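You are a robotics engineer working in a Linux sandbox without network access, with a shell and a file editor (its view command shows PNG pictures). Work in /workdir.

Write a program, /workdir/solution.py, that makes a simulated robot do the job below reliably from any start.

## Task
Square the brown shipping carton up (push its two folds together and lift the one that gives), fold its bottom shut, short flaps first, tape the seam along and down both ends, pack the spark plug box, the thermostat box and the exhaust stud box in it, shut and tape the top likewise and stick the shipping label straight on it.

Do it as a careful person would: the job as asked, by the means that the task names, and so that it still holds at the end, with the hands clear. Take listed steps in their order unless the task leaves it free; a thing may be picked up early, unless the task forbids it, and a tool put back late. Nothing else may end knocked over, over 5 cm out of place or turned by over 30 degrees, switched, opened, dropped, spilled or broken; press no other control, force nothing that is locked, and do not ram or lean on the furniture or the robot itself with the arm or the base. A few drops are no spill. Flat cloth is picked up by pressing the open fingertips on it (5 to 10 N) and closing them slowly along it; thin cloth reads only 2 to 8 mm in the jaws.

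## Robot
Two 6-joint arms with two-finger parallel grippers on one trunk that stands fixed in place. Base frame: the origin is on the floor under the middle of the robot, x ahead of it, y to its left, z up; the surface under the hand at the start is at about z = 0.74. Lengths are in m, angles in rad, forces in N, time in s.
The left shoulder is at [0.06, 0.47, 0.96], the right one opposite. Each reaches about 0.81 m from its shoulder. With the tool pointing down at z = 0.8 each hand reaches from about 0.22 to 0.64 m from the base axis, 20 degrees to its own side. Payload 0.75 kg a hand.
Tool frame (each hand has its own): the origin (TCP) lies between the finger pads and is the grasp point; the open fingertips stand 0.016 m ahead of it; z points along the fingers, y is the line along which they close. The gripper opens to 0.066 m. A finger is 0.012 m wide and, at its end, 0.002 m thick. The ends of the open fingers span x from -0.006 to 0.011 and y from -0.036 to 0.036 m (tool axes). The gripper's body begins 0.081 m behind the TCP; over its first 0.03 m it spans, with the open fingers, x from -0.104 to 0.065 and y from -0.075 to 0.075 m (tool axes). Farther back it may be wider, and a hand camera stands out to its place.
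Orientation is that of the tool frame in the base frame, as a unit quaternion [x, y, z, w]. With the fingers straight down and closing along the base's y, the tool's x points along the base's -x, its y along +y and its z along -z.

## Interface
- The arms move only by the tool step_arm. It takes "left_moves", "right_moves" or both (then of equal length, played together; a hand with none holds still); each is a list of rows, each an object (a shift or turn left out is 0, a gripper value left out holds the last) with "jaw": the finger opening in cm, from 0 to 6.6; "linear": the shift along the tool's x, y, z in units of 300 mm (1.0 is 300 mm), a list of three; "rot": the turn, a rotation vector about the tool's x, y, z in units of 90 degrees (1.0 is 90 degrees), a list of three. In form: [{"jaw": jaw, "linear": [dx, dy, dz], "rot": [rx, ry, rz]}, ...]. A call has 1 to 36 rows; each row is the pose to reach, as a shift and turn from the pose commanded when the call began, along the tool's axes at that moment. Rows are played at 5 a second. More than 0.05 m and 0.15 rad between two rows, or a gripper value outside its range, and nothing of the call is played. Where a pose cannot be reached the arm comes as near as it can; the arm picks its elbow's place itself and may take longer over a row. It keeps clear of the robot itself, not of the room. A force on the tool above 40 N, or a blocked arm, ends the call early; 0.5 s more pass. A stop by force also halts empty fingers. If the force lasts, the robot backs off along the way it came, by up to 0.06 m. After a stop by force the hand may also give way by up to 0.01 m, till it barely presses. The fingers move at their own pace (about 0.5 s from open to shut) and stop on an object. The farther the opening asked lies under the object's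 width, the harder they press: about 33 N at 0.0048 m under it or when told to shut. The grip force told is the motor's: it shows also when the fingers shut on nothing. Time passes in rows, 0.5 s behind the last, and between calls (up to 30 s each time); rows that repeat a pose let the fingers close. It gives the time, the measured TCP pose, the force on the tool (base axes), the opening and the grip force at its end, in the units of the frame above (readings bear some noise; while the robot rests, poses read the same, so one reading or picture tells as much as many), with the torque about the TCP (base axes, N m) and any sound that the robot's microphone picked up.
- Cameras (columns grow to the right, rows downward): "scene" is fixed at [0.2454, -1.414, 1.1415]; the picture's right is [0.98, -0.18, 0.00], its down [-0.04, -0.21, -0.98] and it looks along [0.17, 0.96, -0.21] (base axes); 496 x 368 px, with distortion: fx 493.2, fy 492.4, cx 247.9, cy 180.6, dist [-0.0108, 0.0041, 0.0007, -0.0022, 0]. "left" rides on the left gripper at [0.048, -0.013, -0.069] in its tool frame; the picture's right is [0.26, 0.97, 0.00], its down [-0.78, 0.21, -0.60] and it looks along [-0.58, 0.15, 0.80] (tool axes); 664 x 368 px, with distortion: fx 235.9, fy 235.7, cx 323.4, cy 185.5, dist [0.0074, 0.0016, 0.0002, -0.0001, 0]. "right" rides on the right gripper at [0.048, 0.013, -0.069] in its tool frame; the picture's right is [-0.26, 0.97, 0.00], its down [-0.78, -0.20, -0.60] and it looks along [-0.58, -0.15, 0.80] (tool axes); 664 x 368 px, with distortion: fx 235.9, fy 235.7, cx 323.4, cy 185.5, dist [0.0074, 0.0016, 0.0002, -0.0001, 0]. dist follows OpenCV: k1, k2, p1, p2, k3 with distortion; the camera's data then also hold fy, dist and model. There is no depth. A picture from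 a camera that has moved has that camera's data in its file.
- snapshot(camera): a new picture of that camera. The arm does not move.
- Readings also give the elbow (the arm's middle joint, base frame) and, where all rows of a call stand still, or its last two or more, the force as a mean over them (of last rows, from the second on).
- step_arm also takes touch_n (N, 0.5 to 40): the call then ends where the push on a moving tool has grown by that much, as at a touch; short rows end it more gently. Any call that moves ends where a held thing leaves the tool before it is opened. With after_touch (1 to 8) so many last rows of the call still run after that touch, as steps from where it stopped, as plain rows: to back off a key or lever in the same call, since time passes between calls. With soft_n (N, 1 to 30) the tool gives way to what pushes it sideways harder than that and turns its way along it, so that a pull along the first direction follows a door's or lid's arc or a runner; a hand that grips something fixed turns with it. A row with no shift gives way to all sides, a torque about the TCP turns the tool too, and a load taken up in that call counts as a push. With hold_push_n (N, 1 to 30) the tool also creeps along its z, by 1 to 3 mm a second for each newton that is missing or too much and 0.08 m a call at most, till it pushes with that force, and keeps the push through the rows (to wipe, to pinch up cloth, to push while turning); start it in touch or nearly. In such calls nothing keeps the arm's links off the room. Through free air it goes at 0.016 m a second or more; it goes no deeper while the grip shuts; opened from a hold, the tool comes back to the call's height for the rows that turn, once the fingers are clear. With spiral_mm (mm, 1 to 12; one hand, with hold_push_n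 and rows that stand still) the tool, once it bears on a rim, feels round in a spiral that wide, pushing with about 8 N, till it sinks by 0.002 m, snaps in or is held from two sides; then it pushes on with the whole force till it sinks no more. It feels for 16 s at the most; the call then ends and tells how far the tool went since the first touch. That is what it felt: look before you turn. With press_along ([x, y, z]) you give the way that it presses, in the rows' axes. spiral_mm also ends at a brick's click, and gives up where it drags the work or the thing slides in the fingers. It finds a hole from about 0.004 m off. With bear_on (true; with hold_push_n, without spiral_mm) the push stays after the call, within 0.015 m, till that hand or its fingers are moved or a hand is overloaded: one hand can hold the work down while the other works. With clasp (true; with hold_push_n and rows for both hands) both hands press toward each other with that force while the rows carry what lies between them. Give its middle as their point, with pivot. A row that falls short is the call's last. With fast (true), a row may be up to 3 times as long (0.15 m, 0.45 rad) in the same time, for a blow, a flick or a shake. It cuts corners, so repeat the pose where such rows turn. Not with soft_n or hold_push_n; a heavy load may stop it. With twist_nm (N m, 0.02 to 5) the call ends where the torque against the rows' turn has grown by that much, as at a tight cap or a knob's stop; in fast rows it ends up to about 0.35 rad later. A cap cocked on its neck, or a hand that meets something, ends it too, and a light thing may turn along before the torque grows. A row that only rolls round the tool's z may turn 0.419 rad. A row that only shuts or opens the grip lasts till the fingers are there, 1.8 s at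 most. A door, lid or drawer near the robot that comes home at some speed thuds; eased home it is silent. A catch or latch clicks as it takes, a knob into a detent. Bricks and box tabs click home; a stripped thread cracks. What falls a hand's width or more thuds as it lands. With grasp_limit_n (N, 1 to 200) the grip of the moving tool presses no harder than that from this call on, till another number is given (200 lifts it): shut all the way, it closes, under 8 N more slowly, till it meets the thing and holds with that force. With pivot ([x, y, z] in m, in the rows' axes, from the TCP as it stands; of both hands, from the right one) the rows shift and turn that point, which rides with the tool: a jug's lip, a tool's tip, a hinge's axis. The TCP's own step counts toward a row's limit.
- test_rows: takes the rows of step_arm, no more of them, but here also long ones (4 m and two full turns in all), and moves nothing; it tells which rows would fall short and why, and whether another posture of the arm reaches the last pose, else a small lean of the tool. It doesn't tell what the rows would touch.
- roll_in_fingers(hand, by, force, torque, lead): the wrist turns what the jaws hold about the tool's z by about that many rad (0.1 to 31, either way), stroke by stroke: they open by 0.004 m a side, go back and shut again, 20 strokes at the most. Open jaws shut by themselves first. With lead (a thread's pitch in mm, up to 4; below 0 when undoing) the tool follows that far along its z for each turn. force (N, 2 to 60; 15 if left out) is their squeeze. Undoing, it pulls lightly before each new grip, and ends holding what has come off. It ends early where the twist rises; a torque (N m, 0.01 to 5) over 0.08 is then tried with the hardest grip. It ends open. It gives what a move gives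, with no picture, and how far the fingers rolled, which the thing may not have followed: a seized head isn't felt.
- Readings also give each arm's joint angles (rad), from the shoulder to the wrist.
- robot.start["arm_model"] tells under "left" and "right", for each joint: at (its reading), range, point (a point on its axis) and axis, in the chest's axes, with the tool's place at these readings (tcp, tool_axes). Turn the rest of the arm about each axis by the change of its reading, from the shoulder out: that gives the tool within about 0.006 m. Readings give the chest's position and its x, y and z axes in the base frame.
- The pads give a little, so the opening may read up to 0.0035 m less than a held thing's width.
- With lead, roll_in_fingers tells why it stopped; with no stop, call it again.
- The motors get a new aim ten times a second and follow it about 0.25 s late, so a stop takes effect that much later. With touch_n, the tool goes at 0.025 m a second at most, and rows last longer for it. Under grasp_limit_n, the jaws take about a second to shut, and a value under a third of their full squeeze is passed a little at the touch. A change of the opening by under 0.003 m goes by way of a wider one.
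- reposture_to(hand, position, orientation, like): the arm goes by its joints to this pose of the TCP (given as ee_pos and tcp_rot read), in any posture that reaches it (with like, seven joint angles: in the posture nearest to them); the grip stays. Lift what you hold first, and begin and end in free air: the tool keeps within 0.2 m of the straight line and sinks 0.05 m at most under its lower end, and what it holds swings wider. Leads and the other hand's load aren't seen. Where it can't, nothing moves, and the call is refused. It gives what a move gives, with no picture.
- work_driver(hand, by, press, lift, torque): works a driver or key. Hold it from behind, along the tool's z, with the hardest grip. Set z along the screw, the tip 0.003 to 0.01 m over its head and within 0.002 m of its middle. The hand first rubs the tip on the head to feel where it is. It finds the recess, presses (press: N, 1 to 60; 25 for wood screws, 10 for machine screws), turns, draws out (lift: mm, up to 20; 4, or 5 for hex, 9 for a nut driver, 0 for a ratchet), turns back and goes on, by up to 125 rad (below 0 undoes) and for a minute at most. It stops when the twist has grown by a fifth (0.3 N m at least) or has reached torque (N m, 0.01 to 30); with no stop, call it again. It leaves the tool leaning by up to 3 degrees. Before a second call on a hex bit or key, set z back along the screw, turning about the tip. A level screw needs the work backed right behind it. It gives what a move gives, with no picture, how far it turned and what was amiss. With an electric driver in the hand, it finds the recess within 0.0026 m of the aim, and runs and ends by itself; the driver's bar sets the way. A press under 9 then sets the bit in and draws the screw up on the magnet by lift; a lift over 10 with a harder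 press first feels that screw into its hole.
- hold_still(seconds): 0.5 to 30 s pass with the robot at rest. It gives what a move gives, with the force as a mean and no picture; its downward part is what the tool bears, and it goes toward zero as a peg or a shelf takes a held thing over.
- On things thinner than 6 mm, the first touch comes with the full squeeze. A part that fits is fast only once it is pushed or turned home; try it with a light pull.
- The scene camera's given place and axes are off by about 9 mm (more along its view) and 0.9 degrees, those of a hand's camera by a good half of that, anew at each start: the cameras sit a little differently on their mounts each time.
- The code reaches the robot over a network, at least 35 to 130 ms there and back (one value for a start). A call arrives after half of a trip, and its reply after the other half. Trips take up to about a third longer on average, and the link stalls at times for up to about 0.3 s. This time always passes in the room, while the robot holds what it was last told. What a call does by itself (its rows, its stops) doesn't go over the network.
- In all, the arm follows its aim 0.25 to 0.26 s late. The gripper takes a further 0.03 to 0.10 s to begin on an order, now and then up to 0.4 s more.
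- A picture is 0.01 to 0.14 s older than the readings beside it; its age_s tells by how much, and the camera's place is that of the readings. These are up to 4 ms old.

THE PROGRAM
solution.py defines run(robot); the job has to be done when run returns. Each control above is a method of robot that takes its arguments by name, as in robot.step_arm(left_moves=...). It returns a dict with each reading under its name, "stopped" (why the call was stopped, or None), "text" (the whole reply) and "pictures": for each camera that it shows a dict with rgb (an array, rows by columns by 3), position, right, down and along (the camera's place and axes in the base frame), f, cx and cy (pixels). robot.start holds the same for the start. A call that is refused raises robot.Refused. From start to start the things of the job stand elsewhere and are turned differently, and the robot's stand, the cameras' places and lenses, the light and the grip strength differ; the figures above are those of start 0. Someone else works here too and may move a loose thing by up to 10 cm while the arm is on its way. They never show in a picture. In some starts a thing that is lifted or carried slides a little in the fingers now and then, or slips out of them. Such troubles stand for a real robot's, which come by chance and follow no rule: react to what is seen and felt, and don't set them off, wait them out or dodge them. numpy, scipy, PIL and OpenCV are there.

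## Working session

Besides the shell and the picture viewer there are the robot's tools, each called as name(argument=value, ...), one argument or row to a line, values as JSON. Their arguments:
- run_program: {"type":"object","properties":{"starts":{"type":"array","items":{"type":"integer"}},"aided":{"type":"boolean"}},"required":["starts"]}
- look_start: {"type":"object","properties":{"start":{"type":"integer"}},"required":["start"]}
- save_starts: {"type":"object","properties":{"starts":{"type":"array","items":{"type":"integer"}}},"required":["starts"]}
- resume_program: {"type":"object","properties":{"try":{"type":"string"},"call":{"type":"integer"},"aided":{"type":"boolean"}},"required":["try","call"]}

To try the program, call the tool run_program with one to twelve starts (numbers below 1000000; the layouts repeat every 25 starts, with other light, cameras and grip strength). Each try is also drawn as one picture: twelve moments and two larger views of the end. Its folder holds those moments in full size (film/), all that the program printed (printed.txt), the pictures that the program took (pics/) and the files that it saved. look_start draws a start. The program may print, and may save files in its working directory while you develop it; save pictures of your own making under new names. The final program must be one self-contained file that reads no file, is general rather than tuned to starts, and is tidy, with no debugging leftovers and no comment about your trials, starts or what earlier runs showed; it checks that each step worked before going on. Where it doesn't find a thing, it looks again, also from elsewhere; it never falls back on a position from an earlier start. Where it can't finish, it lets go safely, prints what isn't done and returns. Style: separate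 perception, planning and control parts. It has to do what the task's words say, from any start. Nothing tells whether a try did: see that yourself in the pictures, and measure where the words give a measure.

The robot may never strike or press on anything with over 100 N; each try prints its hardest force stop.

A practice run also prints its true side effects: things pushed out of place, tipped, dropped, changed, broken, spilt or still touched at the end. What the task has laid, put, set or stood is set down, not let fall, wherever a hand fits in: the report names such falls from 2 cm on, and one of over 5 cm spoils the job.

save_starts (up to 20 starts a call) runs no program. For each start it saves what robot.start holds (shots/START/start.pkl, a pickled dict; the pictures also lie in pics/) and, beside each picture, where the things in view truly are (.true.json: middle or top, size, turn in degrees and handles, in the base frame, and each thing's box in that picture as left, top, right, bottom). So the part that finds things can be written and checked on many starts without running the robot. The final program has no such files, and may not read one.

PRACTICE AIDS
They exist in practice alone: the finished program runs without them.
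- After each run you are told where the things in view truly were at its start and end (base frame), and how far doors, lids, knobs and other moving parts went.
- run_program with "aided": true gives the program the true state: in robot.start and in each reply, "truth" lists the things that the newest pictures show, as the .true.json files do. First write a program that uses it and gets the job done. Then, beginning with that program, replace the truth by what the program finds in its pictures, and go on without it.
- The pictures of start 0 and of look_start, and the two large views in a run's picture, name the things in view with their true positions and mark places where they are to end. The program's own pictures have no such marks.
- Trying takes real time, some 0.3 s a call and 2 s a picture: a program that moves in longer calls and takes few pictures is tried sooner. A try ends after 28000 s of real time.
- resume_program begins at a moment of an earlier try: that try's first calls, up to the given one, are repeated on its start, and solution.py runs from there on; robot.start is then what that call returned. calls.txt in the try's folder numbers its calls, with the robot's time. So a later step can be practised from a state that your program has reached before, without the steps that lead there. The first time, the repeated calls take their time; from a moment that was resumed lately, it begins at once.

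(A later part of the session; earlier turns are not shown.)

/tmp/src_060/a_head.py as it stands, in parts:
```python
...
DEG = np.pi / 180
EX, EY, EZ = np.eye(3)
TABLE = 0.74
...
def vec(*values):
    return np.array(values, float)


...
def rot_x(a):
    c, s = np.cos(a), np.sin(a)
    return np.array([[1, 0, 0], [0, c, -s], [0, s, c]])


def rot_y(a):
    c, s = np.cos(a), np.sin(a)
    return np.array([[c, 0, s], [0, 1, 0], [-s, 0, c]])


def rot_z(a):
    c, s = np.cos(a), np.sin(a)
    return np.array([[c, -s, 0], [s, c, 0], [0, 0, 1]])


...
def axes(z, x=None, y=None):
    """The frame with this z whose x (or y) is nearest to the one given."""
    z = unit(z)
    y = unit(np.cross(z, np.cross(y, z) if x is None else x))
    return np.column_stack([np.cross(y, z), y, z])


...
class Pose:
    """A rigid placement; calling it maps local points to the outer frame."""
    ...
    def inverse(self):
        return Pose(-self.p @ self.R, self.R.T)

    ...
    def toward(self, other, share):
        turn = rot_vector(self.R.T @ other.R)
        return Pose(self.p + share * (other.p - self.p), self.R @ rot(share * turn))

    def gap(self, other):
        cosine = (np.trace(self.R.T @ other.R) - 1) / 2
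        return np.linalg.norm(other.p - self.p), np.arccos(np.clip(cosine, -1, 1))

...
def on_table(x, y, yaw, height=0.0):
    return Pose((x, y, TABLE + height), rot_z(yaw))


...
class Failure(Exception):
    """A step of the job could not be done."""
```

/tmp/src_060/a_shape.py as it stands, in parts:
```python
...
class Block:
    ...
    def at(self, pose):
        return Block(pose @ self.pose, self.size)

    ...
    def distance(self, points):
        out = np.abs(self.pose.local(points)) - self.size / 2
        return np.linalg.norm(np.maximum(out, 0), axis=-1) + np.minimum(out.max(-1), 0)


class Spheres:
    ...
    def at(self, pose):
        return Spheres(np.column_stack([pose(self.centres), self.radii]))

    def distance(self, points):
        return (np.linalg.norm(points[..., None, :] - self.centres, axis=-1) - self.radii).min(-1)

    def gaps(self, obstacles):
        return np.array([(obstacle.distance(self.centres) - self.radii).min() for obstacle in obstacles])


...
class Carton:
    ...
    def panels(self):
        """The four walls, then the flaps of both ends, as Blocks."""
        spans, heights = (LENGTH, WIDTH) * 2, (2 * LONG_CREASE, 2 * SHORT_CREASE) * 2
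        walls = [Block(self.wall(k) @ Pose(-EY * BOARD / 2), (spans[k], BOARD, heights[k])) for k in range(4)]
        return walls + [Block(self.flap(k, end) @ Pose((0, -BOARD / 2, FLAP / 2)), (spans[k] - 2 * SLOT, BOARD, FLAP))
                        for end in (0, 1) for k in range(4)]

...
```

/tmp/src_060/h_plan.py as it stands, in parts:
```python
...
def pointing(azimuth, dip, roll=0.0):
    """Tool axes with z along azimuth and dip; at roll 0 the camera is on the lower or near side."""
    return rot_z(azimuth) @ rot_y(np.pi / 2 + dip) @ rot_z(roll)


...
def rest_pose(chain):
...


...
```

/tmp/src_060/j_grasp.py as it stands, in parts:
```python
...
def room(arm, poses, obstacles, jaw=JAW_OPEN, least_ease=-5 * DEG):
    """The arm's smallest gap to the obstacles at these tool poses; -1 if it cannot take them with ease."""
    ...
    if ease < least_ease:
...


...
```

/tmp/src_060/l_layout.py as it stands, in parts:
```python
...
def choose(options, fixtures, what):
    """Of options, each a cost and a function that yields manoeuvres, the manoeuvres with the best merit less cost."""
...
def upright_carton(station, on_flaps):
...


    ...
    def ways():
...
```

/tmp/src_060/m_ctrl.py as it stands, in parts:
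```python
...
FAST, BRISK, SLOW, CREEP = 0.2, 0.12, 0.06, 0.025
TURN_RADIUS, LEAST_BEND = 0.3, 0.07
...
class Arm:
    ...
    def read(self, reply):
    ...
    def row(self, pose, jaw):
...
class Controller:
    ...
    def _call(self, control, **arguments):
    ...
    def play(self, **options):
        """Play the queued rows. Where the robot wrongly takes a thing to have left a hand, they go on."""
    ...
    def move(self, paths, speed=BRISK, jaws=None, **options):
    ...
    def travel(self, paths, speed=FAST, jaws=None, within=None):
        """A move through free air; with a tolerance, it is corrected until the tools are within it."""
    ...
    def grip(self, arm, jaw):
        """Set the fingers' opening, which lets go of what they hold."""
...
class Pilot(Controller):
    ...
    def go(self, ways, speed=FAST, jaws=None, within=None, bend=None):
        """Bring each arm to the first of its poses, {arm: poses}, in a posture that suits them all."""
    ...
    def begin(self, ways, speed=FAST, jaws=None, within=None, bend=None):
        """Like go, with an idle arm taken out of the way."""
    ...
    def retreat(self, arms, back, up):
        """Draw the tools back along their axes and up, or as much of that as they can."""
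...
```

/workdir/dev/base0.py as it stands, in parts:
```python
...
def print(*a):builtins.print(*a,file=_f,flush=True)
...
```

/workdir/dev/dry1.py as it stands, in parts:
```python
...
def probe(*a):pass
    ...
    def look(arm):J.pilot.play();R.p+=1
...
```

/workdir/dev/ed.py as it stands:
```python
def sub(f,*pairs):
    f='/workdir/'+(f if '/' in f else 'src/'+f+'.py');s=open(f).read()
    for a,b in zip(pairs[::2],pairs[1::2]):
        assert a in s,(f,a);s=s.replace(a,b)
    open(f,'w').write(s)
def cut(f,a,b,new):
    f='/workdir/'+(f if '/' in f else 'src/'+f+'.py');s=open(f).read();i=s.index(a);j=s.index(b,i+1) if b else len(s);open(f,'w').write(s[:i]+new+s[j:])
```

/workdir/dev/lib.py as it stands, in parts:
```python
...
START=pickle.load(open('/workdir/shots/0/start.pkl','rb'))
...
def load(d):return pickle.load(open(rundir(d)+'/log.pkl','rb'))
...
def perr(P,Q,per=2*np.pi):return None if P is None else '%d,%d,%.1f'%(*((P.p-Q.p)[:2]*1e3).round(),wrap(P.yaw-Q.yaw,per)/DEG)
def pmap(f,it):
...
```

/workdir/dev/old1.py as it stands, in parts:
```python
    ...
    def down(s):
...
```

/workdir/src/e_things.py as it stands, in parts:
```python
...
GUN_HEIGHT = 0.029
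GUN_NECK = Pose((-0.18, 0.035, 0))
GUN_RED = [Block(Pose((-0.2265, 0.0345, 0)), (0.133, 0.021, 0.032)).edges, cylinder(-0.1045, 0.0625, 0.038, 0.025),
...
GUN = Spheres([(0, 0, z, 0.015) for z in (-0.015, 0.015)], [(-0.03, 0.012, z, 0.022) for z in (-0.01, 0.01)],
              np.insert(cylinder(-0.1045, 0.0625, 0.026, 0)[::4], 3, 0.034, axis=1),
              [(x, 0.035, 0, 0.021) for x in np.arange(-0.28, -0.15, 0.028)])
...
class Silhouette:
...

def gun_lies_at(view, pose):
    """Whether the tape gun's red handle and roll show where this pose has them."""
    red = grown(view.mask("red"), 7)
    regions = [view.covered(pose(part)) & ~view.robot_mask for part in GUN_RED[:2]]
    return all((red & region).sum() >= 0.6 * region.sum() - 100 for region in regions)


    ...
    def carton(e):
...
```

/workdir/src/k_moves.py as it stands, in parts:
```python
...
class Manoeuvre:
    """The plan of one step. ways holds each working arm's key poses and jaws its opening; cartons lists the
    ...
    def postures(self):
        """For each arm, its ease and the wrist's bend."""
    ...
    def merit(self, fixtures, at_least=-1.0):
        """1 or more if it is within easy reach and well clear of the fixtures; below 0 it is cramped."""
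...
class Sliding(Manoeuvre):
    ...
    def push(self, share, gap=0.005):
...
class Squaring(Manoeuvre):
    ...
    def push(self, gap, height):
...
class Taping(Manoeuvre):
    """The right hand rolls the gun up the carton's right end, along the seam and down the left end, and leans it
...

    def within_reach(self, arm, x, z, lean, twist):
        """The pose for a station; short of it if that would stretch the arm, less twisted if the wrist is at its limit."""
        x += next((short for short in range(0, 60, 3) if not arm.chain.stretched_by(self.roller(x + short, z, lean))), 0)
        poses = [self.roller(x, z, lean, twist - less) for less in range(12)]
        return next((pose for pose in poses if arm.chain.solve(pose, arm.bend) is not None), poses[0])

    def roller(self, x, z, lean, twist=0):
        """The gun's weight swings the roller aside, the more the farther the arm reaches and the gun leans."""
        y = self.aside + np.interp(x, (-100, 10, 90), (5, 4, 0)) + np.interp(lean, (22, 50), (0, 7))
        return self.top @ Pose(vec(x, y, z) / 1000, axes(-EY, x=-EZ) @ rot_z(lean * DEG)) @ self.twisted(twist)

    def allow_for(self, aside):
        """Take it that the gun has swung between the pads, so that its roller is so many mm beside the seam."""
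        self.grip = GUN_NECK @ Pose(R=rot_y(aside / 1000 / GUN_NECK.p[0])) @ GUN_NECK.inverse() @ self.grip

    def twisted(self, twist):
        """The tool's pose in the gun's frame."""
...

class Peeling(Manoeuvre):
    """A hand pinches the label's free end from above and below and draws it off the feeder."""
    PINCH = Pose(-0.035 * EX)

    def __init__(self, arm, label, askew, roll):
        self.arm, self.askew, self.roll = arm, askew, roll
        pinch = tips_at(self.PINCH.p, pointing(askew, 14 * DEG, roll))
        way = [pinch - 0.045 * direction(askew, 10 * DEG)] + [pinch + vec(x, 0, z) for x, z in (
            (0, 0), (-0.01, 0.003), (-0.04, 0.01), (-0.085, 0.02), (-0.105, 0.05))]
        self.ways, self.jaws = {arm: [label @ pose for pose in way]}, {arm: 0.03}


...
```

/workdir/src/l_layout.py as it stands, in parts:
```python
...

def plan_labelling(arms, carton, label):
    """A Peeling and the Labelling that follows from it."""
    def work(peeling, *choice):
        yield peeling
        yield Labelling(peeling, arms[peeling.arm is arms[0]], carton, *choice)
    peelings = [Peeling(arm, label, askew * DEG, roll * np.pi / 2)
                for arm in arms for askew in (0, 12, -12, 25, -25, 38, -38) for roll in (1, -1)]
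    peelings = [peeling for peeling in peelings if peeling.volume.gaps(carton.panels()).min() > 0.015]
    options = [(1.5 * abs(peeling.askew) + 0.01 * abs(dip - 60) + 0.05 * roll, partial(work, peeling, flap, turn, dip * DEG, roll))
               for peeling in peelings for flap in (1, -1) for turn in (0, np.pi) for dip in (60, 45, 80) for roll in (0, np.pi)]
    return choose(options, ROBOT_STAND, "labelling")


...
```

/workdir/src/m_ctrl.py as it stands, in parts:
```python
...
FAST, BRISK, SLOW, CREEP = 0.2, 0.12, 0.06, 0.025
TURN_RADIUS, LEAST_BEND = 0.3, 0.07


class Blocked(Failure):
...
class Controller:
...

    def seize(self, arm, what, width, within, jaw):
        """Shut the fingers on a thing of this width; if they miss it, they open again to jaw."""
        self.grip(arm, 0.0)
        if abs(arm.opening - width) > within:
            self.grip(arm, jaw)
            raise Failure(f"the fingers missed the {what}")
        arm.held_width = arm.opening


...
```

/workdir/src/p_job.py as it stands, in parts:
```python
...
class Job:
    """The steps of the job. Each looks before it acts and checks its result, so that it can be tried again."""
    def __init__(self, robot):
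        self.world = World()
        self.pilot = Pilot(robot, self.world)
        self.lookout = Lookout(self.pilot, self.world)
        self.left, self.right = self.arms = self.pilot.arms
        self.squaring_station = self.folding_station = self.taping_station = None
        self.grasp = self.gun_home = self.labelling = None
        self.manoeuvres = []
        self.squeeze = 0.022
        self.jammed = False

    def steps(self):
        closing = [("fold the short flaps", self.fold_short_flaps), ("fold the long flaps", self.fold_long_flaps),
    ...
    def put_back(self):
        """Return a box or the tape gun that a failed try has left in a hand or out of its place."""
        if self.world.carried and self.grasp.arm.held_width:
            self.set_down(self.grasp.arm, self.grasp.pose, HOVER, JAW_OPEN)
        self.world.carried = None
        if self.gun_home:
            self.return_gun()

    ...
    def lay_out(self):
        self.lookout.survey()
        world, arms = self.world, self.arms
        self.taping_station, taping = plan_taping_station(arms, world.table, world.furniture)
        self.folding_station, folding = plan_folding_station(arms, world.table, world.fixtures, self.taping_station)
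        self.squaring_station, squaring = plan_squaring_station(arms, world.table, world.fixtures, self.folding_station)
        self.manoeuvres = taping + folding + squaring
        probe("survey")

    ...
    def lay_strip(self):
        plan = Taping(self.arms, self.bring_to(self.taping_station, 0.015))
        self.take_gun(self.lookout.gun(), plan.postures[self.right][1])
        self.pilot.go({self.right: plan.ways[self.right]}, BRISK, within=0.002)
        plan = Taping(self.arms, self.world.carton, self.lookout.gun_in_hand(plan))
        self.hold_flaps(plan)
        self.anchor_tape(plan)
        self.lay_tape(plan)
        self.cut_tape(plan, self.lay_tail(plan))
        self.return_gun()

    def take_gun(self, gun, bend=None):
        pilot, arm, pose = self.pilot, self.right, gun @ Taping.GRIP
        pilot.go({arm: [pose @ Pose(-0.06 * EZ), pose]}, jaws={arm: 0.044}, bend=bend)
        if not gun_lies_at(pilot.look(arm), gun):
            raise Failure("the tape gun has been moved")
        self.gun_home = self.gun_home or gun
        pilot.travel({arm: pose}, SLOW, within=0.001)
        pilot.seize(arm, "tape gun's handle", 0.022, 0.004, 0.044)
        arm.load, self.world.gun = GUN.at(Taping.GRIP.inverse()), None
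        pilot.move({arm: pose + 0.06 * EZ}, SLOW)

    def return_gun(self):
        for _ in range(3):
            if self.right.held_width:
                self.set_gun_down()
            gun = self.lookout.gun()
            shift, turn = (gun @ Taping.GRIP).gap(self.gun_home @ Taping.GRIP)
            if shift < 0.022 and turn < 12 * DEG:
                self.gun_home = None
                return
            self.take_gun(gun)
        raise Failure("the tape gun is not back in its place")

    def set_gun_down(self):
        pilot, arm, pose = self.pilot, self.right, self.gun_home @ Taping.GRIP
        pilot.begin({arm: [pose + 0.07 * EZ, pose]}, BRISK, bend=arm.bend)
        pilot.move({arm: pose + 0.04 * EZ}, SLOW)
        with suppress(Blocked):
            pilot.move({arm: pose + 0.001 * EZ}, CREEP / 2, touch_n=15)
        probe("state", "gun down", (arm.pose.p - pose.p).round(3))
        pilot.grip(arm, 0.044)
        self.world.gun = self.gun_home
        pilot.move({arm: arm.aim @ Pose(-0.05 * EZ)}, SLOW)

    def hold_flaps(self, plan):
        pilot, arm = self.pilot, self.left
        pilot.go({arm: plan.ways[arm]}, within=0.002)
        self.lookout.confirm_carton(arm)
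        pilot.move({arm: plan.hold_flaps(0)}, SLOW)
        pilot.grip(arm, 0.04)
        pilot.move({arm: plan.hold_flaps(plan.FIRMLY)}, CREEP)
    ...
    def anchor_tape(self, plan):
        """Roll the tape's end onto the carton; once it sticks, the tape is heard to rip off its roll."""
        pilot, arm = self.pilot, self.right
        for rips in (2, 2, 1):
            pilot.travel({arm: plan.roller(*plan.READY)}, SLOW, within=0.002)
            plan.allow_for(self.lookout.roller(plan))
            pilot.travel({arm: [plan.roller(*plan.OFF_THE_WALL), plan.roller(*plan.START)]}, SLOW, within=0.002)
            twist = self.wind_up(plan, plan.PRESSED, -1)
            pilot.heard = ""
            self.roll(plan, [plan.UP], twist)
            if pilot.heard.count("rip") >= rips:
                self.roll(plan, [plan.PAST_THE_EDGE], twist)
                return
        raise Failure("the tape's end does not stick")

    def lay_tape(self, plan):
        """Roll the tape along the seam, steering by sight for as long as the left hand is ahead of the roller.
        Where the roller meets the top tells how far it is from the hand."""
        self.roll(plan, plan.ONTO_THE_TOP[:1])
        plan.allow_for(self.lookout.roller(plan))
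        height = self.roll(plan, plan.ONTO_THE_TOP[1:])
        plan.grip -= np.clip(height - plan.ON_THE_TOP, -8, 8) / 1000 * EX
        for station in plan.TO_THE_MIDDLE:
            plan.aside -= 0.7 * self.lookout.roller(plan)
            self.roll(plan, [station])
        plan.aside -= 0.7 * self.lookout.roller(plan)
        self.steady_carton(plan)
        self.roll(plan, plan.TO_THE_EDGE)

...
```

```bash
cd /workdir; export OMP_NUM_THREADS=1; cat > /tmp/e.py <<'EOF'
exec(open('/workdir/dev/ed.py').read())
sub('k_moves','np.interp(x, (-100, 10, 90), (5, 4, 0))','np.interp(x, (-100, 10, 90, 102, 112, 150), (5, 4, 1, 1, 4, 4))',
'''class Peeling(''','''class Righting(Manoeuvre):
    """A hand takes the fallen tape gun loosely by its handle and lifts it until it hangs from the fingers; laying
    then stands its roller on the table and lays it down, right way up. dips are the tool's when it takes the gun,
    stands it up and has laid it down."""
    HEEL = Pose((0.012, 0, -0.027))

    def __init__(self, arm, gun, goal, x, lean, roll, dips):
        point, half_turn = vec(x, GUN_NECK.p[1], 0), np.pi * (gun.R[2, 2] * goal.R[2, 2] < 0)
        take = Pose(gun(point), rot_z(gun.yaw) @ rot_x(lean) @ pointing(0, dips[0], roll))
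        nearer = take.toward(rest_pose(arm.chain), 0.4).p
        hung = Pose((*nearer[:2], TABLE + 0.05 - x), pointing(gun.yaw, (dips[0] + np.pi / 2) / 2, roll))
        lay = [Pose((goal @ self.HEEL @ Pose(R=rot_y(rise)) @ self.HEEL.inverse())(point) - 0.004 * EZ,
                    pointing(goal.yaw, np.interp(rise, (0, np.pi / 2), dips[:0:-1]), roll + half_turn))
               for rise in np.linspace(np.pi / 2, 0, 7)]
        self.ways, self.jaws = {arm: [take @ Pose(-0.06 * EZ), take, take + 0.06 * EZ, hung]}, {arm: 0.055}
        self.laying = Manoeuvre({arm: [lay[0] + 0.035 * EZ, *lay]}, self.jaws)
        self.load = GUN.at(hung.inverse() @ Pose(hung.p, rot_z(gun.yaw) @ rot_y(np.pi / 2) @ rot_z(-gun.yaw) @ gun.R) @ Pose(-point))


class Peeling(''')
sub('l_layout','''def plan_labelling(arms''','''def plan_righting(arm, obstacles, gun, goal):
    def work(*choice):
        righting = Righting(arm, gun, goal, *choice)
        yield from (righting, righting.laying)
    choices = product((-0.27, -0.25, -0.225), (0, 10, -10, 20, -20), (0, np.pi), (90, 72, 108, 55, 125), ((60, 90), (45, 80), (30, 70)))
    options = [(10 * (x + 0.27) + 0.03 * abs(lean) + 0.004 * (abs(dip - 90) + 60 - dips[0]),
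                partial(work, x, lean * DEG, roll, vec(dip, *dips) * DEG)) for x, lean, roll, dip, dips in choices]
    return choose(options, obstacles, "picking up the tape gun")[0]


def plan_labelling(arms''')
sub('m_ctrl','''    def seize(''','''    def limit_grip(self, arm, force):
        self.play()
        self._call(self.robot.step_arm, **{arm.name + "_moves": [arm.row(arm.sent, arm.jaw)] * 2}, grasp_limit_n=force)

    def seize(''','''TURN_RADIUS, LEAST_BEND = 0.3, 0.07
''','''TURN_RADIUS, LEAST_BEND = 0.3, 0.07
LOOSE_GRIP, FULL_GRIP = 9, 200
''')
sub('p_job','height - plan.ON_THE_TOP, -8, 8','height - plan.ON_THE_TOP, -8, 14',
'''            plan.allow_for(self.lookout.roller(plan))
            pilot.travel({arm: [plan''','''            plan.allow_for(self.lookout.roller(plan) - plan.across(*plan.READY))
            pilot.travel({arm: [plan''',
'''        self.jammed = False

    def steps''','''        self.jammed = self.gun_is_out = False

    def steps''','''        if self.gun_home:
''','''        if self.gun_is_out:
''','''        world, arms = self.world, self.arms
        self.taping''','''        world, arms, self.gun_home = self.world, self.arms, self.world.gun
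        self.taping''','''        self.take_gun(self.lookout.gun(), plan.postures[self.right][1])
''','''        gun = self.lookout.gun()
        self.take_gun(gun, plan.postures[self.right][1])
        if gun_offset(gun, self.gun_home) > 0.04:  # somebody has given it a new place
            self.gun_home = gun
''')
sub('k_moves','''    def roller(self, x, z, lean, twist=0):
        """The gun's weight swings the roller aside, the more the farther the arm reaches and the gun leans."""
        y = self.aside + np.interp(x, (-100, 10, 90, 102, 112, 150), (5, 4, 1, 1, 4, 4)) + np.interp(lean, (22, 50), (0, 7))
        return self.top @ Pose(vec(x, y, z) / 1000, axes(-EY, x=-EZ) @ rot_z(lean * DEG)) @ self.twisted(twist)
''','''    def across(self, x, lean):
        """How many mm beside the seam the roller is aimed, since the arm gives under the gun's weight and its push."""
        return self.aside + np.interp(x, (-100, 10, 90, 102, 112), (5, 4, 1, 1, 4)) + np.interp(lean, (22, 50), (0, 7))

    def roller(self, x, z, lean, twist=0):
        gun = Pose(vec(x, self.across(x, lean), z) / 1000, axes(-EY, x=-EZ) @ rot_z(lean * DEG))
        return self.top @ gun @ self.twisted(twist)
''','''    def allow_for(self, aside):
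        """Take it that the gun has swung between the pads, so that its roller is so many mm beside the seam."""
        self.grip = GUN_NECK @ Pose(R=rot_y(aside / 1000 / GUN_NECK.p[0])) @ GUN_NECK.inverse() @ self.grip
''','''    def allow_for(self, station, seen):
        """The roller is seen so many mm beside the seam at a station; take it that the gun has swung between the pads."""
        swing = (seen - self.across(*station[::2])) / 1000 / GUN_NECK.p[0]
        self.grip = GUN_NECK @ Pose(R=rot_y(swing)) @ GUN_NECK.inverse() @ self.grip
''')
sub('p_job','plan.allow_for(self.lookout.roller(plan) - plan.across(*plan.READY))','plan.allow_for(plan.READY, self.lookout.roller(plan))',
'plan.allow_for(self.lookout.roller(plan))','plan.allow_for(plan.ONTO_THE_TOP[0], self.lookout.roller(plan))')
cut('p_job','    def take_gun','    def set_gun_down','''    def take_gun(self, gun, bend=None):
        pilot, arm, way = self.pilot, self.right, Taping.taking(gun)
        self.gun_is_out = True
        pilot.go({arm: way}, jaws={arm: 0.044}, bend=bend)
        if not gun_lies_at(pilot.look(arm), gun):
            raise Failure("the tape gun has been moved")
        pilot.travel({arm: way[1]}, SLOW, within=0.001)
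        pilot.seize(arm, "tape gun's handle", 0.022, 0.004, 0.044)
        arm.load, self.world.gun = GUN.at(Taping.GRIP.inverse()), None
        pilot.move({arm: way[1] + 0.06 * EZ}, SLOW)

    def return_gun(self):
        world, arm = self.world, self.right
        for _ in range(4):
            if arm.held_width:
                self.set_gun_down()
            gun = self.lookout.gun()
            if gun_offset(gun, self.gun_home) < 0.032:
                self.gun_is_out = False
                return
            obstacles = world.furniture + world.carton.panels()
            if gun.R[2, 2] > 0 and room(arm, Taping.taking(gun), obstacles, 0.044) > 0.007:
                self.take_gun(gun)
            else:
                self.right_gun(plan_righting(arm, obstacles, gun, self.gun_home))
        raise Failure("the tape gun is not back in its place")

    def right_gun(self, plan):
        pilot, arm = self.pilot, self.right
        way, laying = plan.ways[arm], plan.laying.ways[arm]
        pilot.begin(plan.ways, jaws=plan.jaws, bend=plan.postures[arm][1])
        pilot.travel({arm: way[1]}, SLOW, within=0.002)
        pilot.seize(arm, "tape gun's handle", 0.026, 0.008, plan.jaws[arm])
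        try:
            pilot.limit_grip(arm, LOOSE_GRIP)
            pilot.move({arm: way[2:]}, SLOW)
            pilot.limit_grip(arm, FULL_GRIP)
            arm.load, self.world.gun = plan.load, None
            probe("hung")
            pilot.go({arm: laying}, SLOW, bend=arm.bend)
            pilot.limit_grip(arm, LOOSE_GRIP)
            probe("hung")
            pilot.move({arm: laying[1:]}, SLOW)
            self.world.gun = self.gun_home
        finally:
            pilot.grip(arm, plan.jaws[arm])
            pilot.limit_grip(arm, FULL_GRIP)
        pilot.retreat([arm], 0.05, 0.0)

''')
sub('k_moves','''    def within_reach(''','''    @classmethod
    def taking(cls, gun):
        return [gun @ cls.GRIP @ Pose(-0.06 * EZ), gun @ cls.GRIP]

    def within_reach(''')
sub('e_things','''def gun_lies_at(''','''def gun_offset(one, other):
    """How far apart two poses of the tape gun are, by its middle or by its turn."""
    shift, turn = (one @ GUN_MIDDLE).gap(other @ GUN_MIDDLE)
    return max(shift, 0.1 * turn)


def gun_lies_at(''','GUN_NECK = Pose((-0.18, 0.035, 0))','GUN_MIDDLE, GUN_NECK = Pose((-0.1425, 0.053, 0)), Pose((-0.18, 0.035, 0))')
EOF
python3 /tmp/e.py; cat > /tmp/a.py <<'EOF'
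exec(open('/workdir/dev/lib.py').read())
import types
J=Job(types.SimpleNamespace(start=START))
def f(s):
    W=pickle.load(open('/workdir/worlds/%d.pkl'%s,'rb'));rng=np.random.default_rng(s);o=[]
    K=upright_carton(on_table(.37,-.17,-59*DEG),True);obs=W.furniture+K.panels()
    while len(o)<5:
        g=on_table(rng.uniform(.42,.6),rng.uniform(-.55,-.3),rng.uniform(-np.pi,np.pi),.029)@Pose(R=rot_x(np.pi*rng.integers(2)))
        if GUN.at(g).gaps(obs).min()<0 or W.table.distance(g((-.11,.05,0)))>.03:continue
        t=time.time()
        try:p=plan_righting(J.right,obs,g,W.gun);r='%.1f/%.1f b%d%d'%(p.merit(obs,-9),p.laying.merit(obs,-9),p.postures[J.right][1],p.laying.postures[J.right][1])
        except Failure:r='none'
        o.append('[%.2f %.2f %d: %s]'%(*g((-.27,.035,0))[:2],g.yaw/DEG,r))
    return '%d home %s %s %.0fs'%(s,perr(W.gun,Pose()),' '.join(o),time.time()-t)
print(*pmap(f,[s for s in range(24) if s!=14]),sep='\n')
EOF
python3 /tmp/a.py
```

```text
0 home 604,-613,10.0 [0.33 -0.46 38: 2.0/1.4 b11] [0.70 -0.73 130: 0.7/1.0 b11] [0.25 -0.58 52: 1.7/1.4 b11] [0.47 -0.65 67: 2.6/1.4 b11] [0.66 -0.63 140: 1.0/1.4 b11] 0s
1 home 554,-563,10.0 [0.63 -0.67 117: 1.0/1.6 b11] [0.62 -0.72 103: 1.1/1.6 b11] [0.42 -0.75 90: 2.5/1.6 b11] [0.30 -0.51 40: 1.7/1.6 b11] [0.33 -0.62 10: 1.4/1.6 b11] 0s
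2 home 604,-563,10.0 [0.54 -0.74 113: 1.7/1.0 b11] [0.25 -0.69 56: 2.1/1.0 b11] [0.35 -0.69 60: 3.0/1.0 b11] [0.31 -0.30 -55: -0.1/1.4 b11] [0.46 -0.67 69: 2.7/1.0 b11] 0s
3 home 654,-563,10.0 [0.55 -0.74 108: 1.7/1.1 b11] [0.68 -0.22 -139: 1.2/1.5 b11] [0.26 -0.55 31: 1.5/1.1 b11] [0.53 -0.04 -77: -0.7/1.1 b11] [0.52 -0.21 -66: 0.8/1.5 b11] 0s
4 home 554,-563,10.0 [0.58 -0.72 108: 1.3/1.6 b11] [0.61 -0.70 104: 0.9/1.0 b11] [0.41 -0.67 73: 2.9/1.6 b11] [0.76 -0.53 165: -0.6/0.9 b11] [0.22 -0.57 7: 0.9/1.0 b11] 0s
5 home 554,-563,10.0 [0.30 -0.41 5: 1.7/1.0 b11] [0.70 -0.57 179: -1.0/0.9 b11] [0.28 -0.59 20: 1.7/1.6 b11] [0.54 -0.82 74: 0.9/1.0 b11] [0.59 -0.71 107: 1.2/1.6 b11] 0s
6 home 554,-663,10.0 [0.31 -0.29 -47: -1.4/1.3 b11] [0.44 -0.62 62: 2.9/1.3 b11] [0.36 -0.61 45: 2.6/1.3 b11] [0.59 -0.56 117: 1.0/1.3 b11] [0.51 -0.75 99: 1.3/1.3 b11] 0s
7 home 554,-563,10.0 [0.30 -0.33 -11: 0.8/1.0 b11] [0.23 -0.36 -19: 1.2/1.6 b11] [0.26 -0.38 -1: 1.4/1.6 b11] [0.29 -0.74 69: 2.9/1.6 b11] [0.31 -0.52 50: 1.8/1.6 b11] 0s
8 home 554,-513,10.0 [0.31 -0.38 -22: 0.5/1.4 b11] [0.21 -0.52 -7: 0.7/0.2 b11] [0.59 -0.26 -110: 0.8/1.8 b11] [0.30 -0.58 38: 1.8/1.4 b11] [0.47 -0.71 78: 2.3/1.4 b11] 0s
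9 home 604,-513,10.0 [0.38 -0.67 37: 3.2/1.1 b11] [0.75 -0.51 129: -0.7/0.2 b11] [0.32 -0.47 -22: 1.9/0.6 b11] [0.53 -0.80 119: 1.7/1.1 b11] [0.34 -0.50 19: 0.6/0.7 b11] 0s
10 home 554,-613,10.0 [0.75 -0.72 118: none] [0.38 -0.75 68: 2.9/1.9 b11] [0.82 -0.55 164: none] [0.52 -0.68 91: 1.8/1.5 b11] [0.71 -0.08 -127: none] 0s
11 home 554,-563,10.0 [0.25 -0.61 36: 1.1/1.6 b11] [0.27 -0.53 43: 1.4/1.6 b11] [0.50 -0.11 -80: -1.1/1.8 b11] [0.28 -0.57 61: 1.7/1.6 b11] [0.58 -0.76 108: 1.2/1.6 b11] 0s
12 home 554,-563,10.0 [0.60 -0.08 -111: 0.0/1.8 b11] [0.32 -0.71 61: 2.9/1.6 b11] [0.22 -0.42 -11: 1.0/1.0 b11] [0.37 -0.76 61: 2.9/1.6 b11] [0.60 -0.75 105: 0.8/1.0 b11] 0s
13 home 604,-513,10.0 [0.33 -0.39 -22: 1.5/1.1 b11] [0.30 -0.51 6: 1.7/0.6 b11] [0.60 -0.16 -90: 0.5/1.1 b11] [0.40 -0.73 35: 2.9/1.1 b11] [0.30 -0.52 17: 0.8/0.7 b11] 0s
15 home 554,-563,10.0 [0.44 -0.77 78: 2.2/1.6 b11] [0.74 -0.51 171: -0.5/0.9 b11] [0.35 -0.63 31: 2.6/1.6 b11] [0.24 -0.30 -51: 0.7/0.9 b11] [0.41 -0.74 44: 2.7/1.6 b11] 0s
16 home 554,-563,10.0 [0.70 -0.76 134: 0.7/2.0 b11] [0.63 -0.81 108: 1.0/2.0 b11] [0.42 -0.75 68: 2.6/1.6 b11] [0.42 -0.52 58: 2.9/1.6 b11] [0.74 -0.59 164: 0.9/0.9 b11] 0s
17 home 604,-513,10.0 [0.33 -0.64 20: 2.2/1.1 b11] [0.34 -0.68 24: 2.9/1.1 b11] [0.53 -0.26 -120: 1.0/1.5 b11] [0.23 -0.36 -17: 1.3/1.1 b11] [0.61 -0.18 -106: 0.8/1.1 b11] 0s
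18 home 604,-513,10.0 [0.40 -0.60 51: 3.0/1.1 b11] [0.69 -0.22 -135: 0.8/1.5 b11] [0.74 -0.52 139: 0.8/1.5 b11] [0.54 -0.81 85: 1.0/1.1 b11] [0.70 -0.17 -134: 0.6/1.5 b11] 0s
19 home 554,-563,10.0 [0.49 -0.64 101: 2.4/1.6 b11] [0.32 -0.65 40: 2.4/1.6 b11] [0.29 -0.32 -24: 0.5/1.0 b11] [0.67 -0.68 125: 0.8/1.6 b11] [0.24 -0.46 2: 2.0/1.0 b11] 0s
20 home 554,-563,10.0 [0.69 -0.27 -136: 1.1/2.0 b11] [0.69 -0.35 -144: 1.0/1.8 b11] [0.33 -0.32 -18: -0.1/1.0 b-11] [0.69 -0.32 -153: 1.1/1.8 b11] [0.57 -0.58 112: 1.6/1.6 b11] 0s
21 home 554,-613,10.0 [0.46 -0.65 75: 2.8/1.9 b11] [0.35 -0.57 63: 2.3/1.5 b11] [0.35 -0.34 -21: 1.2/2.2 b11] [0.27 -0.50 38: 1.4/1.9 b11] [0.52 -0.77 102: 1.6/1.9 b11] 0s
22 home 604,-613,10.0 [0.73 -0.39 -148: 0.8/1.0 b11] [0.69 -0.50 126: 1.0/1.4 b11] [0.30 -0.60 19: 2.0/1.4 b11] [0.27 -0.21 -61: -1.4/0.1 b11] [0.20 -0.25 -28: 0.4/0.5 b11] 1s
23 home 554,-463,10.0 [0.71 -0.17 -133: 0.4/1.8 b11] [0.65 -0.09 -107: -0.3/1.5 b11] [0.23 -0.42 -16: 1.5/1.3 b11] [0.20 -0.49 14: 1.0/1.5 b11] [0.67 -0.65 126: 0.8/1.5 b11] 0s
```

```bash
cd /workdir; wc -l src/*.py dev/*.py | tail -60; cat mk.sh; cat dev/exp.py; cat dev/harness.py
```

```text
    36 dev/c5.py
    21 dev/c6.py
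    12 dev/c7.py
    29 dev/c8.py
    29 dev/cal1.py
    18 dev/cal2.py
    29 dev/col.py
    23 dev/dry.py
    14 dev/dry0.py
    44 dev/dry1.py
     0 dev/dry_patch.py
    20 dev/e1.py
    18 dev/e2.py
    17 dev/e3.py
     7 dev/ed.py
     9 dev/exp.py
     5 dev/exp_station.py
    35 dev/fing.py
    50 dev/fit0.py
    19 dev/gg.py
    15 dev/gs.py
    20 dev/gy.py
    10 dev/gy2.py
    10 dev/gy3.py
    10 dev/gy4.py
    92 dev/harness.py
    61 dev/harness_old.py
    26 dev/hv.py
    22 dev/ident.py
    13 dev/ident2.py
    34 dev/kin.py
    11 dev/kp.py
    28 dev/kp2.py
     8 dev/lg.py
    75 dev/lib.py
    96 dev/old1.py
   255 dev/old2.py
   185 dev/old3.py
    23 dev/t1.py
    11 dev/t10.py
     8 dev/t11.py
    16 dev/t12.py
    12 dev/t13.py
    17 dev/t2.py
    11 dev/t3.py
    14 dev/t4.py
    18 dev/t5.py
     9 dev/t6.py
    12 dev/t7.py
    27 dev/t8.py
    18 dev/t9.py
     5 dev/top.py
    20 dev/tp.py
    23 dev/tq.py
    21 dev/truth.py
    11 dev/tw.py
     6 dev/w1.py
    17 dev/w2.py
    17 dev/w3.py
  4947 total
#!/bin/bash
# usage: mk.sh LAST [rundir:checkpoint ...]
cd /workdir; cat src/*.py dev/harness.py dev/truth.py dev/exp.py > solution.py
echo "LAST=$1;RESUME=[]" >> solution.py; shift
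for a in "$@"; do d=${a%:*}; k=${a#*:}; l=$(grep "CHECKPOINT $k " runs/$d/out.txt); echo "$d $l"; echo "RESUME.append(('$d',$k,${l##* }))" >> solution.py; done
python3 -m py_compile solution.py; date +%T
_insist = Job.insist
def _ins(self, step, tries=5):
    def guarded():
        if SPY.t > TMAX: raise KeyboardInterrupt
        return step()
    try: return _insist(self, guarded, tries)
    except KeyboardInterrupt: raise RuntimeError('too long')
Job.insist = _ins
TMAX = 400

# ---- development harness ----
import pickle, os, builtins, traceback, sys, time, types
np.set_printoptions(precision=4, suppress=True, linewidth=220)
_out = open('out.txt', 'a')
class Spy:
    def __init__(s, robot):
        s._r = robot; s.start = robot.start; s.Refused = robot.Refused; s.n = 0; s.log = []; s.last = robot.start; s.T = {}; s.t = robot.start.get('time_s', 0)
        s.upd(robot.start)
    def upd(s, r):
        for x in r.get('truth', []): s.T[x['name'].replace('brown shipping ', '').replace('carton ', '')] = dict(x, n=s.n)
    def __getattr__(s, name):
        def call(**k):
            r = getattr(s._r, name)(**k); s.n += 1; s.upd(r)
            if 'time_s' in r: s.last = r; s.t = r['time_s']
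            for key, v in r.items():
                if (key not in s.start or key == 'heard') and key not in ('taken', 'stops so far', 'truth') and 'allow a turn' not in key and 'mean' not in key: note('!!', key, str(v)[:110]) if str(v).replace('rip','').strip(', ') else 0
            e = dict(n=s.n, kind=name, r=r, state={k: v for k, v in s.last.items() if k not in ('truth', 'pictures', 'text')}, args=k)
            if JOB: e['aim'] = {a.name: a.joints for a in JOB.arms}; e['errors'] = {a.name: a.chain.errors.copy() for a in JOB.arms}; e['white'] = {a.name: a.chain.white for a in JOB.arms}
            s.log.append(e)
            return r
        return call
JOB = SPY = None
import re
def note(*a): builtins.print('[%d %.0fs]' % (SPY.n, SPY.t), re.sub(r'(?<=\S) +', ' ', re.sub(r'array|np.float64|\.(?=[ \],])|(?<=\[) +', '', ' '.join(map(str, a)))), file=_out, flush=True)
def where(): return '<'.join('%s:%d'%(f.name,f.lineno) for f in traceback.extract_tb(sys.exc_info()[2])[:0:-1])
def scene(): JOB.pilot.play(); SPY.snapshot(camera='scene')
def _mm(v): return ','.join('%d'%round(x*1e3) for x in v)
def _dg(v): return ','.join('%d'%round(x/DEG) for x in np.ravel(v))
def _fresh(k): return k in SPY.T and SPY.T[k]['n']==SPY.n
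def _perr(P,Q,per=2*np.pi): return 'None' if P is None else _mm((P.p-Q.p)[:2])+',%.1f'%(wrap(P.yaw-Q.yaw,per)/DEG)
def _pl(P): return '(%s %s)'%(_mm(P.p),_dg(P.yaw))
def _tgun(): g=SPY.T['red tape gun'];return on_table(*g['centre'][:2],g['yaw']*DEG,.029)@Pose((.1425,-.053,0))
def _hgun(P):
    g=SPY.T['red tape gun'];c,h=np.array(g['centre']),np.array(g['handles'][0]);a=P.R@unit((.0934,.017,0));b=unit(c-h)
    RR=rot(np.cross(a,b))@P.R;return Pose((c+h)/2-RR@vec(-.1425-.0467,.053-.0085,0),RR)
def _TK():
    K=upright(true_carton());K.old='' if any(v['n']==SPY.n and 'now' in v for v in SPY.T.values()) else 'OLD';return K
def _ks(K): return '%s%s t%s sk%s fl %s'%(K.old,_pl(K.pose),_dg(np.arccos(np.clip(K.pose.R[2,2],-1,1))),_dg(K.skew),_dg(K.flaps[0]))
def probe(kind,*a):
    if not SPY.T: return note(kind,*[x if not isinstance(x,Pose) else _pl(x) for x in a if not isinstance(x,(Manoeuvre,Block))],_pl(JOB.world.carton.pose),*([_dg(JOB.world.carton.flaps[0])] if kind=='carton' else [_mm(a[0].top.local((JOB.right.pose@a[0].grip.inverse()).p)),_mm(JOB.right.force@a[0].top.R/1e3)] if kind=='roller' else ['%s lag %s F %s'%(x.name[0],_mm(x.lag),_mm(x.force/1e3)) for x in JOB.arms] if kind=='state' else []))
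    try: _probe(kind,*a)
    except Exception as e: note(kind,'probe?',repr(e)[:60])
def _probe(kind,*a):
    J=JOB;W=J.world;T=SPY.T
    if kind=='survey':
        t=T['label feeder'];K=_TK()
        note('survey flat',_pl(K.pose),_perr(W.carton.pose,K.pose),'gun',_perr(W.gun,_tgun()),'feeder',_perr(W.feeder,on_table(*t['centre'][:2],(t['yaw']+90)*DEG)),*[_perr(W.goods[n].pose,true_box(n).pose,np.pi) for n in GOODS],'st',*map(_pl,(J.squaring_station,J.folding_station,J.taping_station)))
    elif kind=='flat': K=_TK();note('flat',_ks(K),'err',_perr(W.carton.pose,K.pose))
    elif kind=='carton': K=_TK();C=W.carton;note('carton',_ks(K),'err',_perr(C.pose,K.pose),'sk',_dg(C.skew-K.skew),'fl',_dg(C.flaps[0]-K.flaps[0]),'mm %.3f'%a[0])
    elif kind in GOODS:
        b=a[0] if a else W.goods[kind];t=true_box(kind);note(kind[:5],'' if _fresh(kind) else 'OLD',_pl(t.pose),'tilt',T[kind]['tilt'],'err',_perr(b and b.pose,t.pose,np.pi),*(['in',_mm(_TK().pose.local(t.pose.p))] if a[1:] else []))
    elif kind=='gun': note('gun err',_perr(W.gun,_tgun()))
    elif kind=='held gun': G=_hgun(a[1]);note('held gun','' if _fresh('red tape gun') else 'OLD','true',_mm(a[1].local(G.p)),'seen',a[0] and _mm(a[1].local(a[0].p)))
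    elif kind=='roller':
        p=a[0];K=_TK();P=J.right.pose@p.twisted(np.sign(a[1][3])*J.pried).inverse();G=_hgun(P);S=K.top
        note('roll',_mm(np.array(a[1])/1e3),K.old,'K',_mm(p.top.local(S.p)),'' if _fresh('red tape gun') else 'OLD','true',_mm(S.local(G.p)),'read',_mm(p.top.local(P.p)),'lean',_dg(np.arcsin((G.R[:,0]@S.R)[:2])),'F',_mm(J.right.force@S.R/1e3),'w%.1f'%(J.right.opening*1e3),SPY.log[-1]['r'].get('heard') or '')
    elif kind=='label':
        t=T['shipping label'];P=Pose(t['centre'],rot_z((t['yaw']+90)*DEG));note('label',_pl(P),'tilt',t['tilt'],'err',_perr(a[0],P,np.pi),*(['on carton',_mm(_TK().top.local(P.p)),_dg(wrap(P.yaw-_TK().pose.yaw,np.pi))] if a[1:] else []))
    elif kind=='state': note(*a,_ks(_TK()),*['%s lag %s F %s'%(x.name[0],_mm(x.lag),_mm(x.force/1e3)) for x in J.arms])
    else: note(kind,*a)
class _P(pickle.Pickler):
    def persistent_id(s, o):
        if o is SPY: return 'spy'
        if isinstance(o, (type, types.FunctionType)) and globals().get(o.__name__) is o and o.__module__ == Pose.__module__: return 'g:' + o.__name__
class _U(pickle.Unpickler):
    def persistent_load(s, i): return SPY if i == 'spy' else globals()[i[2:]]
def checkpoint(name):
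    JOB.pilot.play()
    if SPY.log and SPY.log[-1]['kind'] == 'snapshot': SPY.hold_still(seconds=0.5)
    with open('ck_%s.pkl' % name, 'wb') as f: _P(f).dump((JOB, SPY.n, SPY.T))
    note('CHECKPOINT', name, SPY.t)
def run(robot):
    global JOB, SPY
    SPY = Spy(robot); first = 0
    if robot.start.get('time_s', 1) > 0:
        d, first = min(((abs(t - robot.start['time_s']), d, k) for d, k, t in RESUME))[1:]
        JOB, SPY.n, SPY.T = _U(open('/workdir/runs/%s/ck_%s.pkl' % (d, first), 'rb')).load(); first += 1
        J=Job(types.SimpleNamespace(start=pickle.load(open('/workdir/shots/0/start.pkl','rb'))))
        for a,b in((JOB,J),(JOB.pilot,J.pilot),(JOB.lookout,J.lookout),(JOB.world,J.world),*zip(JOB.arms,J.arms)):[vars(a).setdefault(k,v) for k,v in vars(b).items()]
    else: JOB = Job(SPY)
    try:
        for k, (what, step) in list(enumerate(JOB.steps()))[first:LAST + 1]:
            t = time.process_time(); JOB.insist(step)
            note('DONE', what, 'cpu', round(time.process_time() - t), time.strftime('%T')); checkpoint(k)
        if LAST>=14: JOB.leave()
        builtins.print('ok', LAST)
    except Exception:
        note('Traceback', where(), repr(sys.exc_info()[1])); builtins.print(k, repr(sys.exc_info()[1])[:90])
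        for c in ('scene', 'left', 'right'): SPY.snapshot(camera=c)
    finally:
        pickle.dump(SPY.log, open('log.pkl', 'wb'))
```

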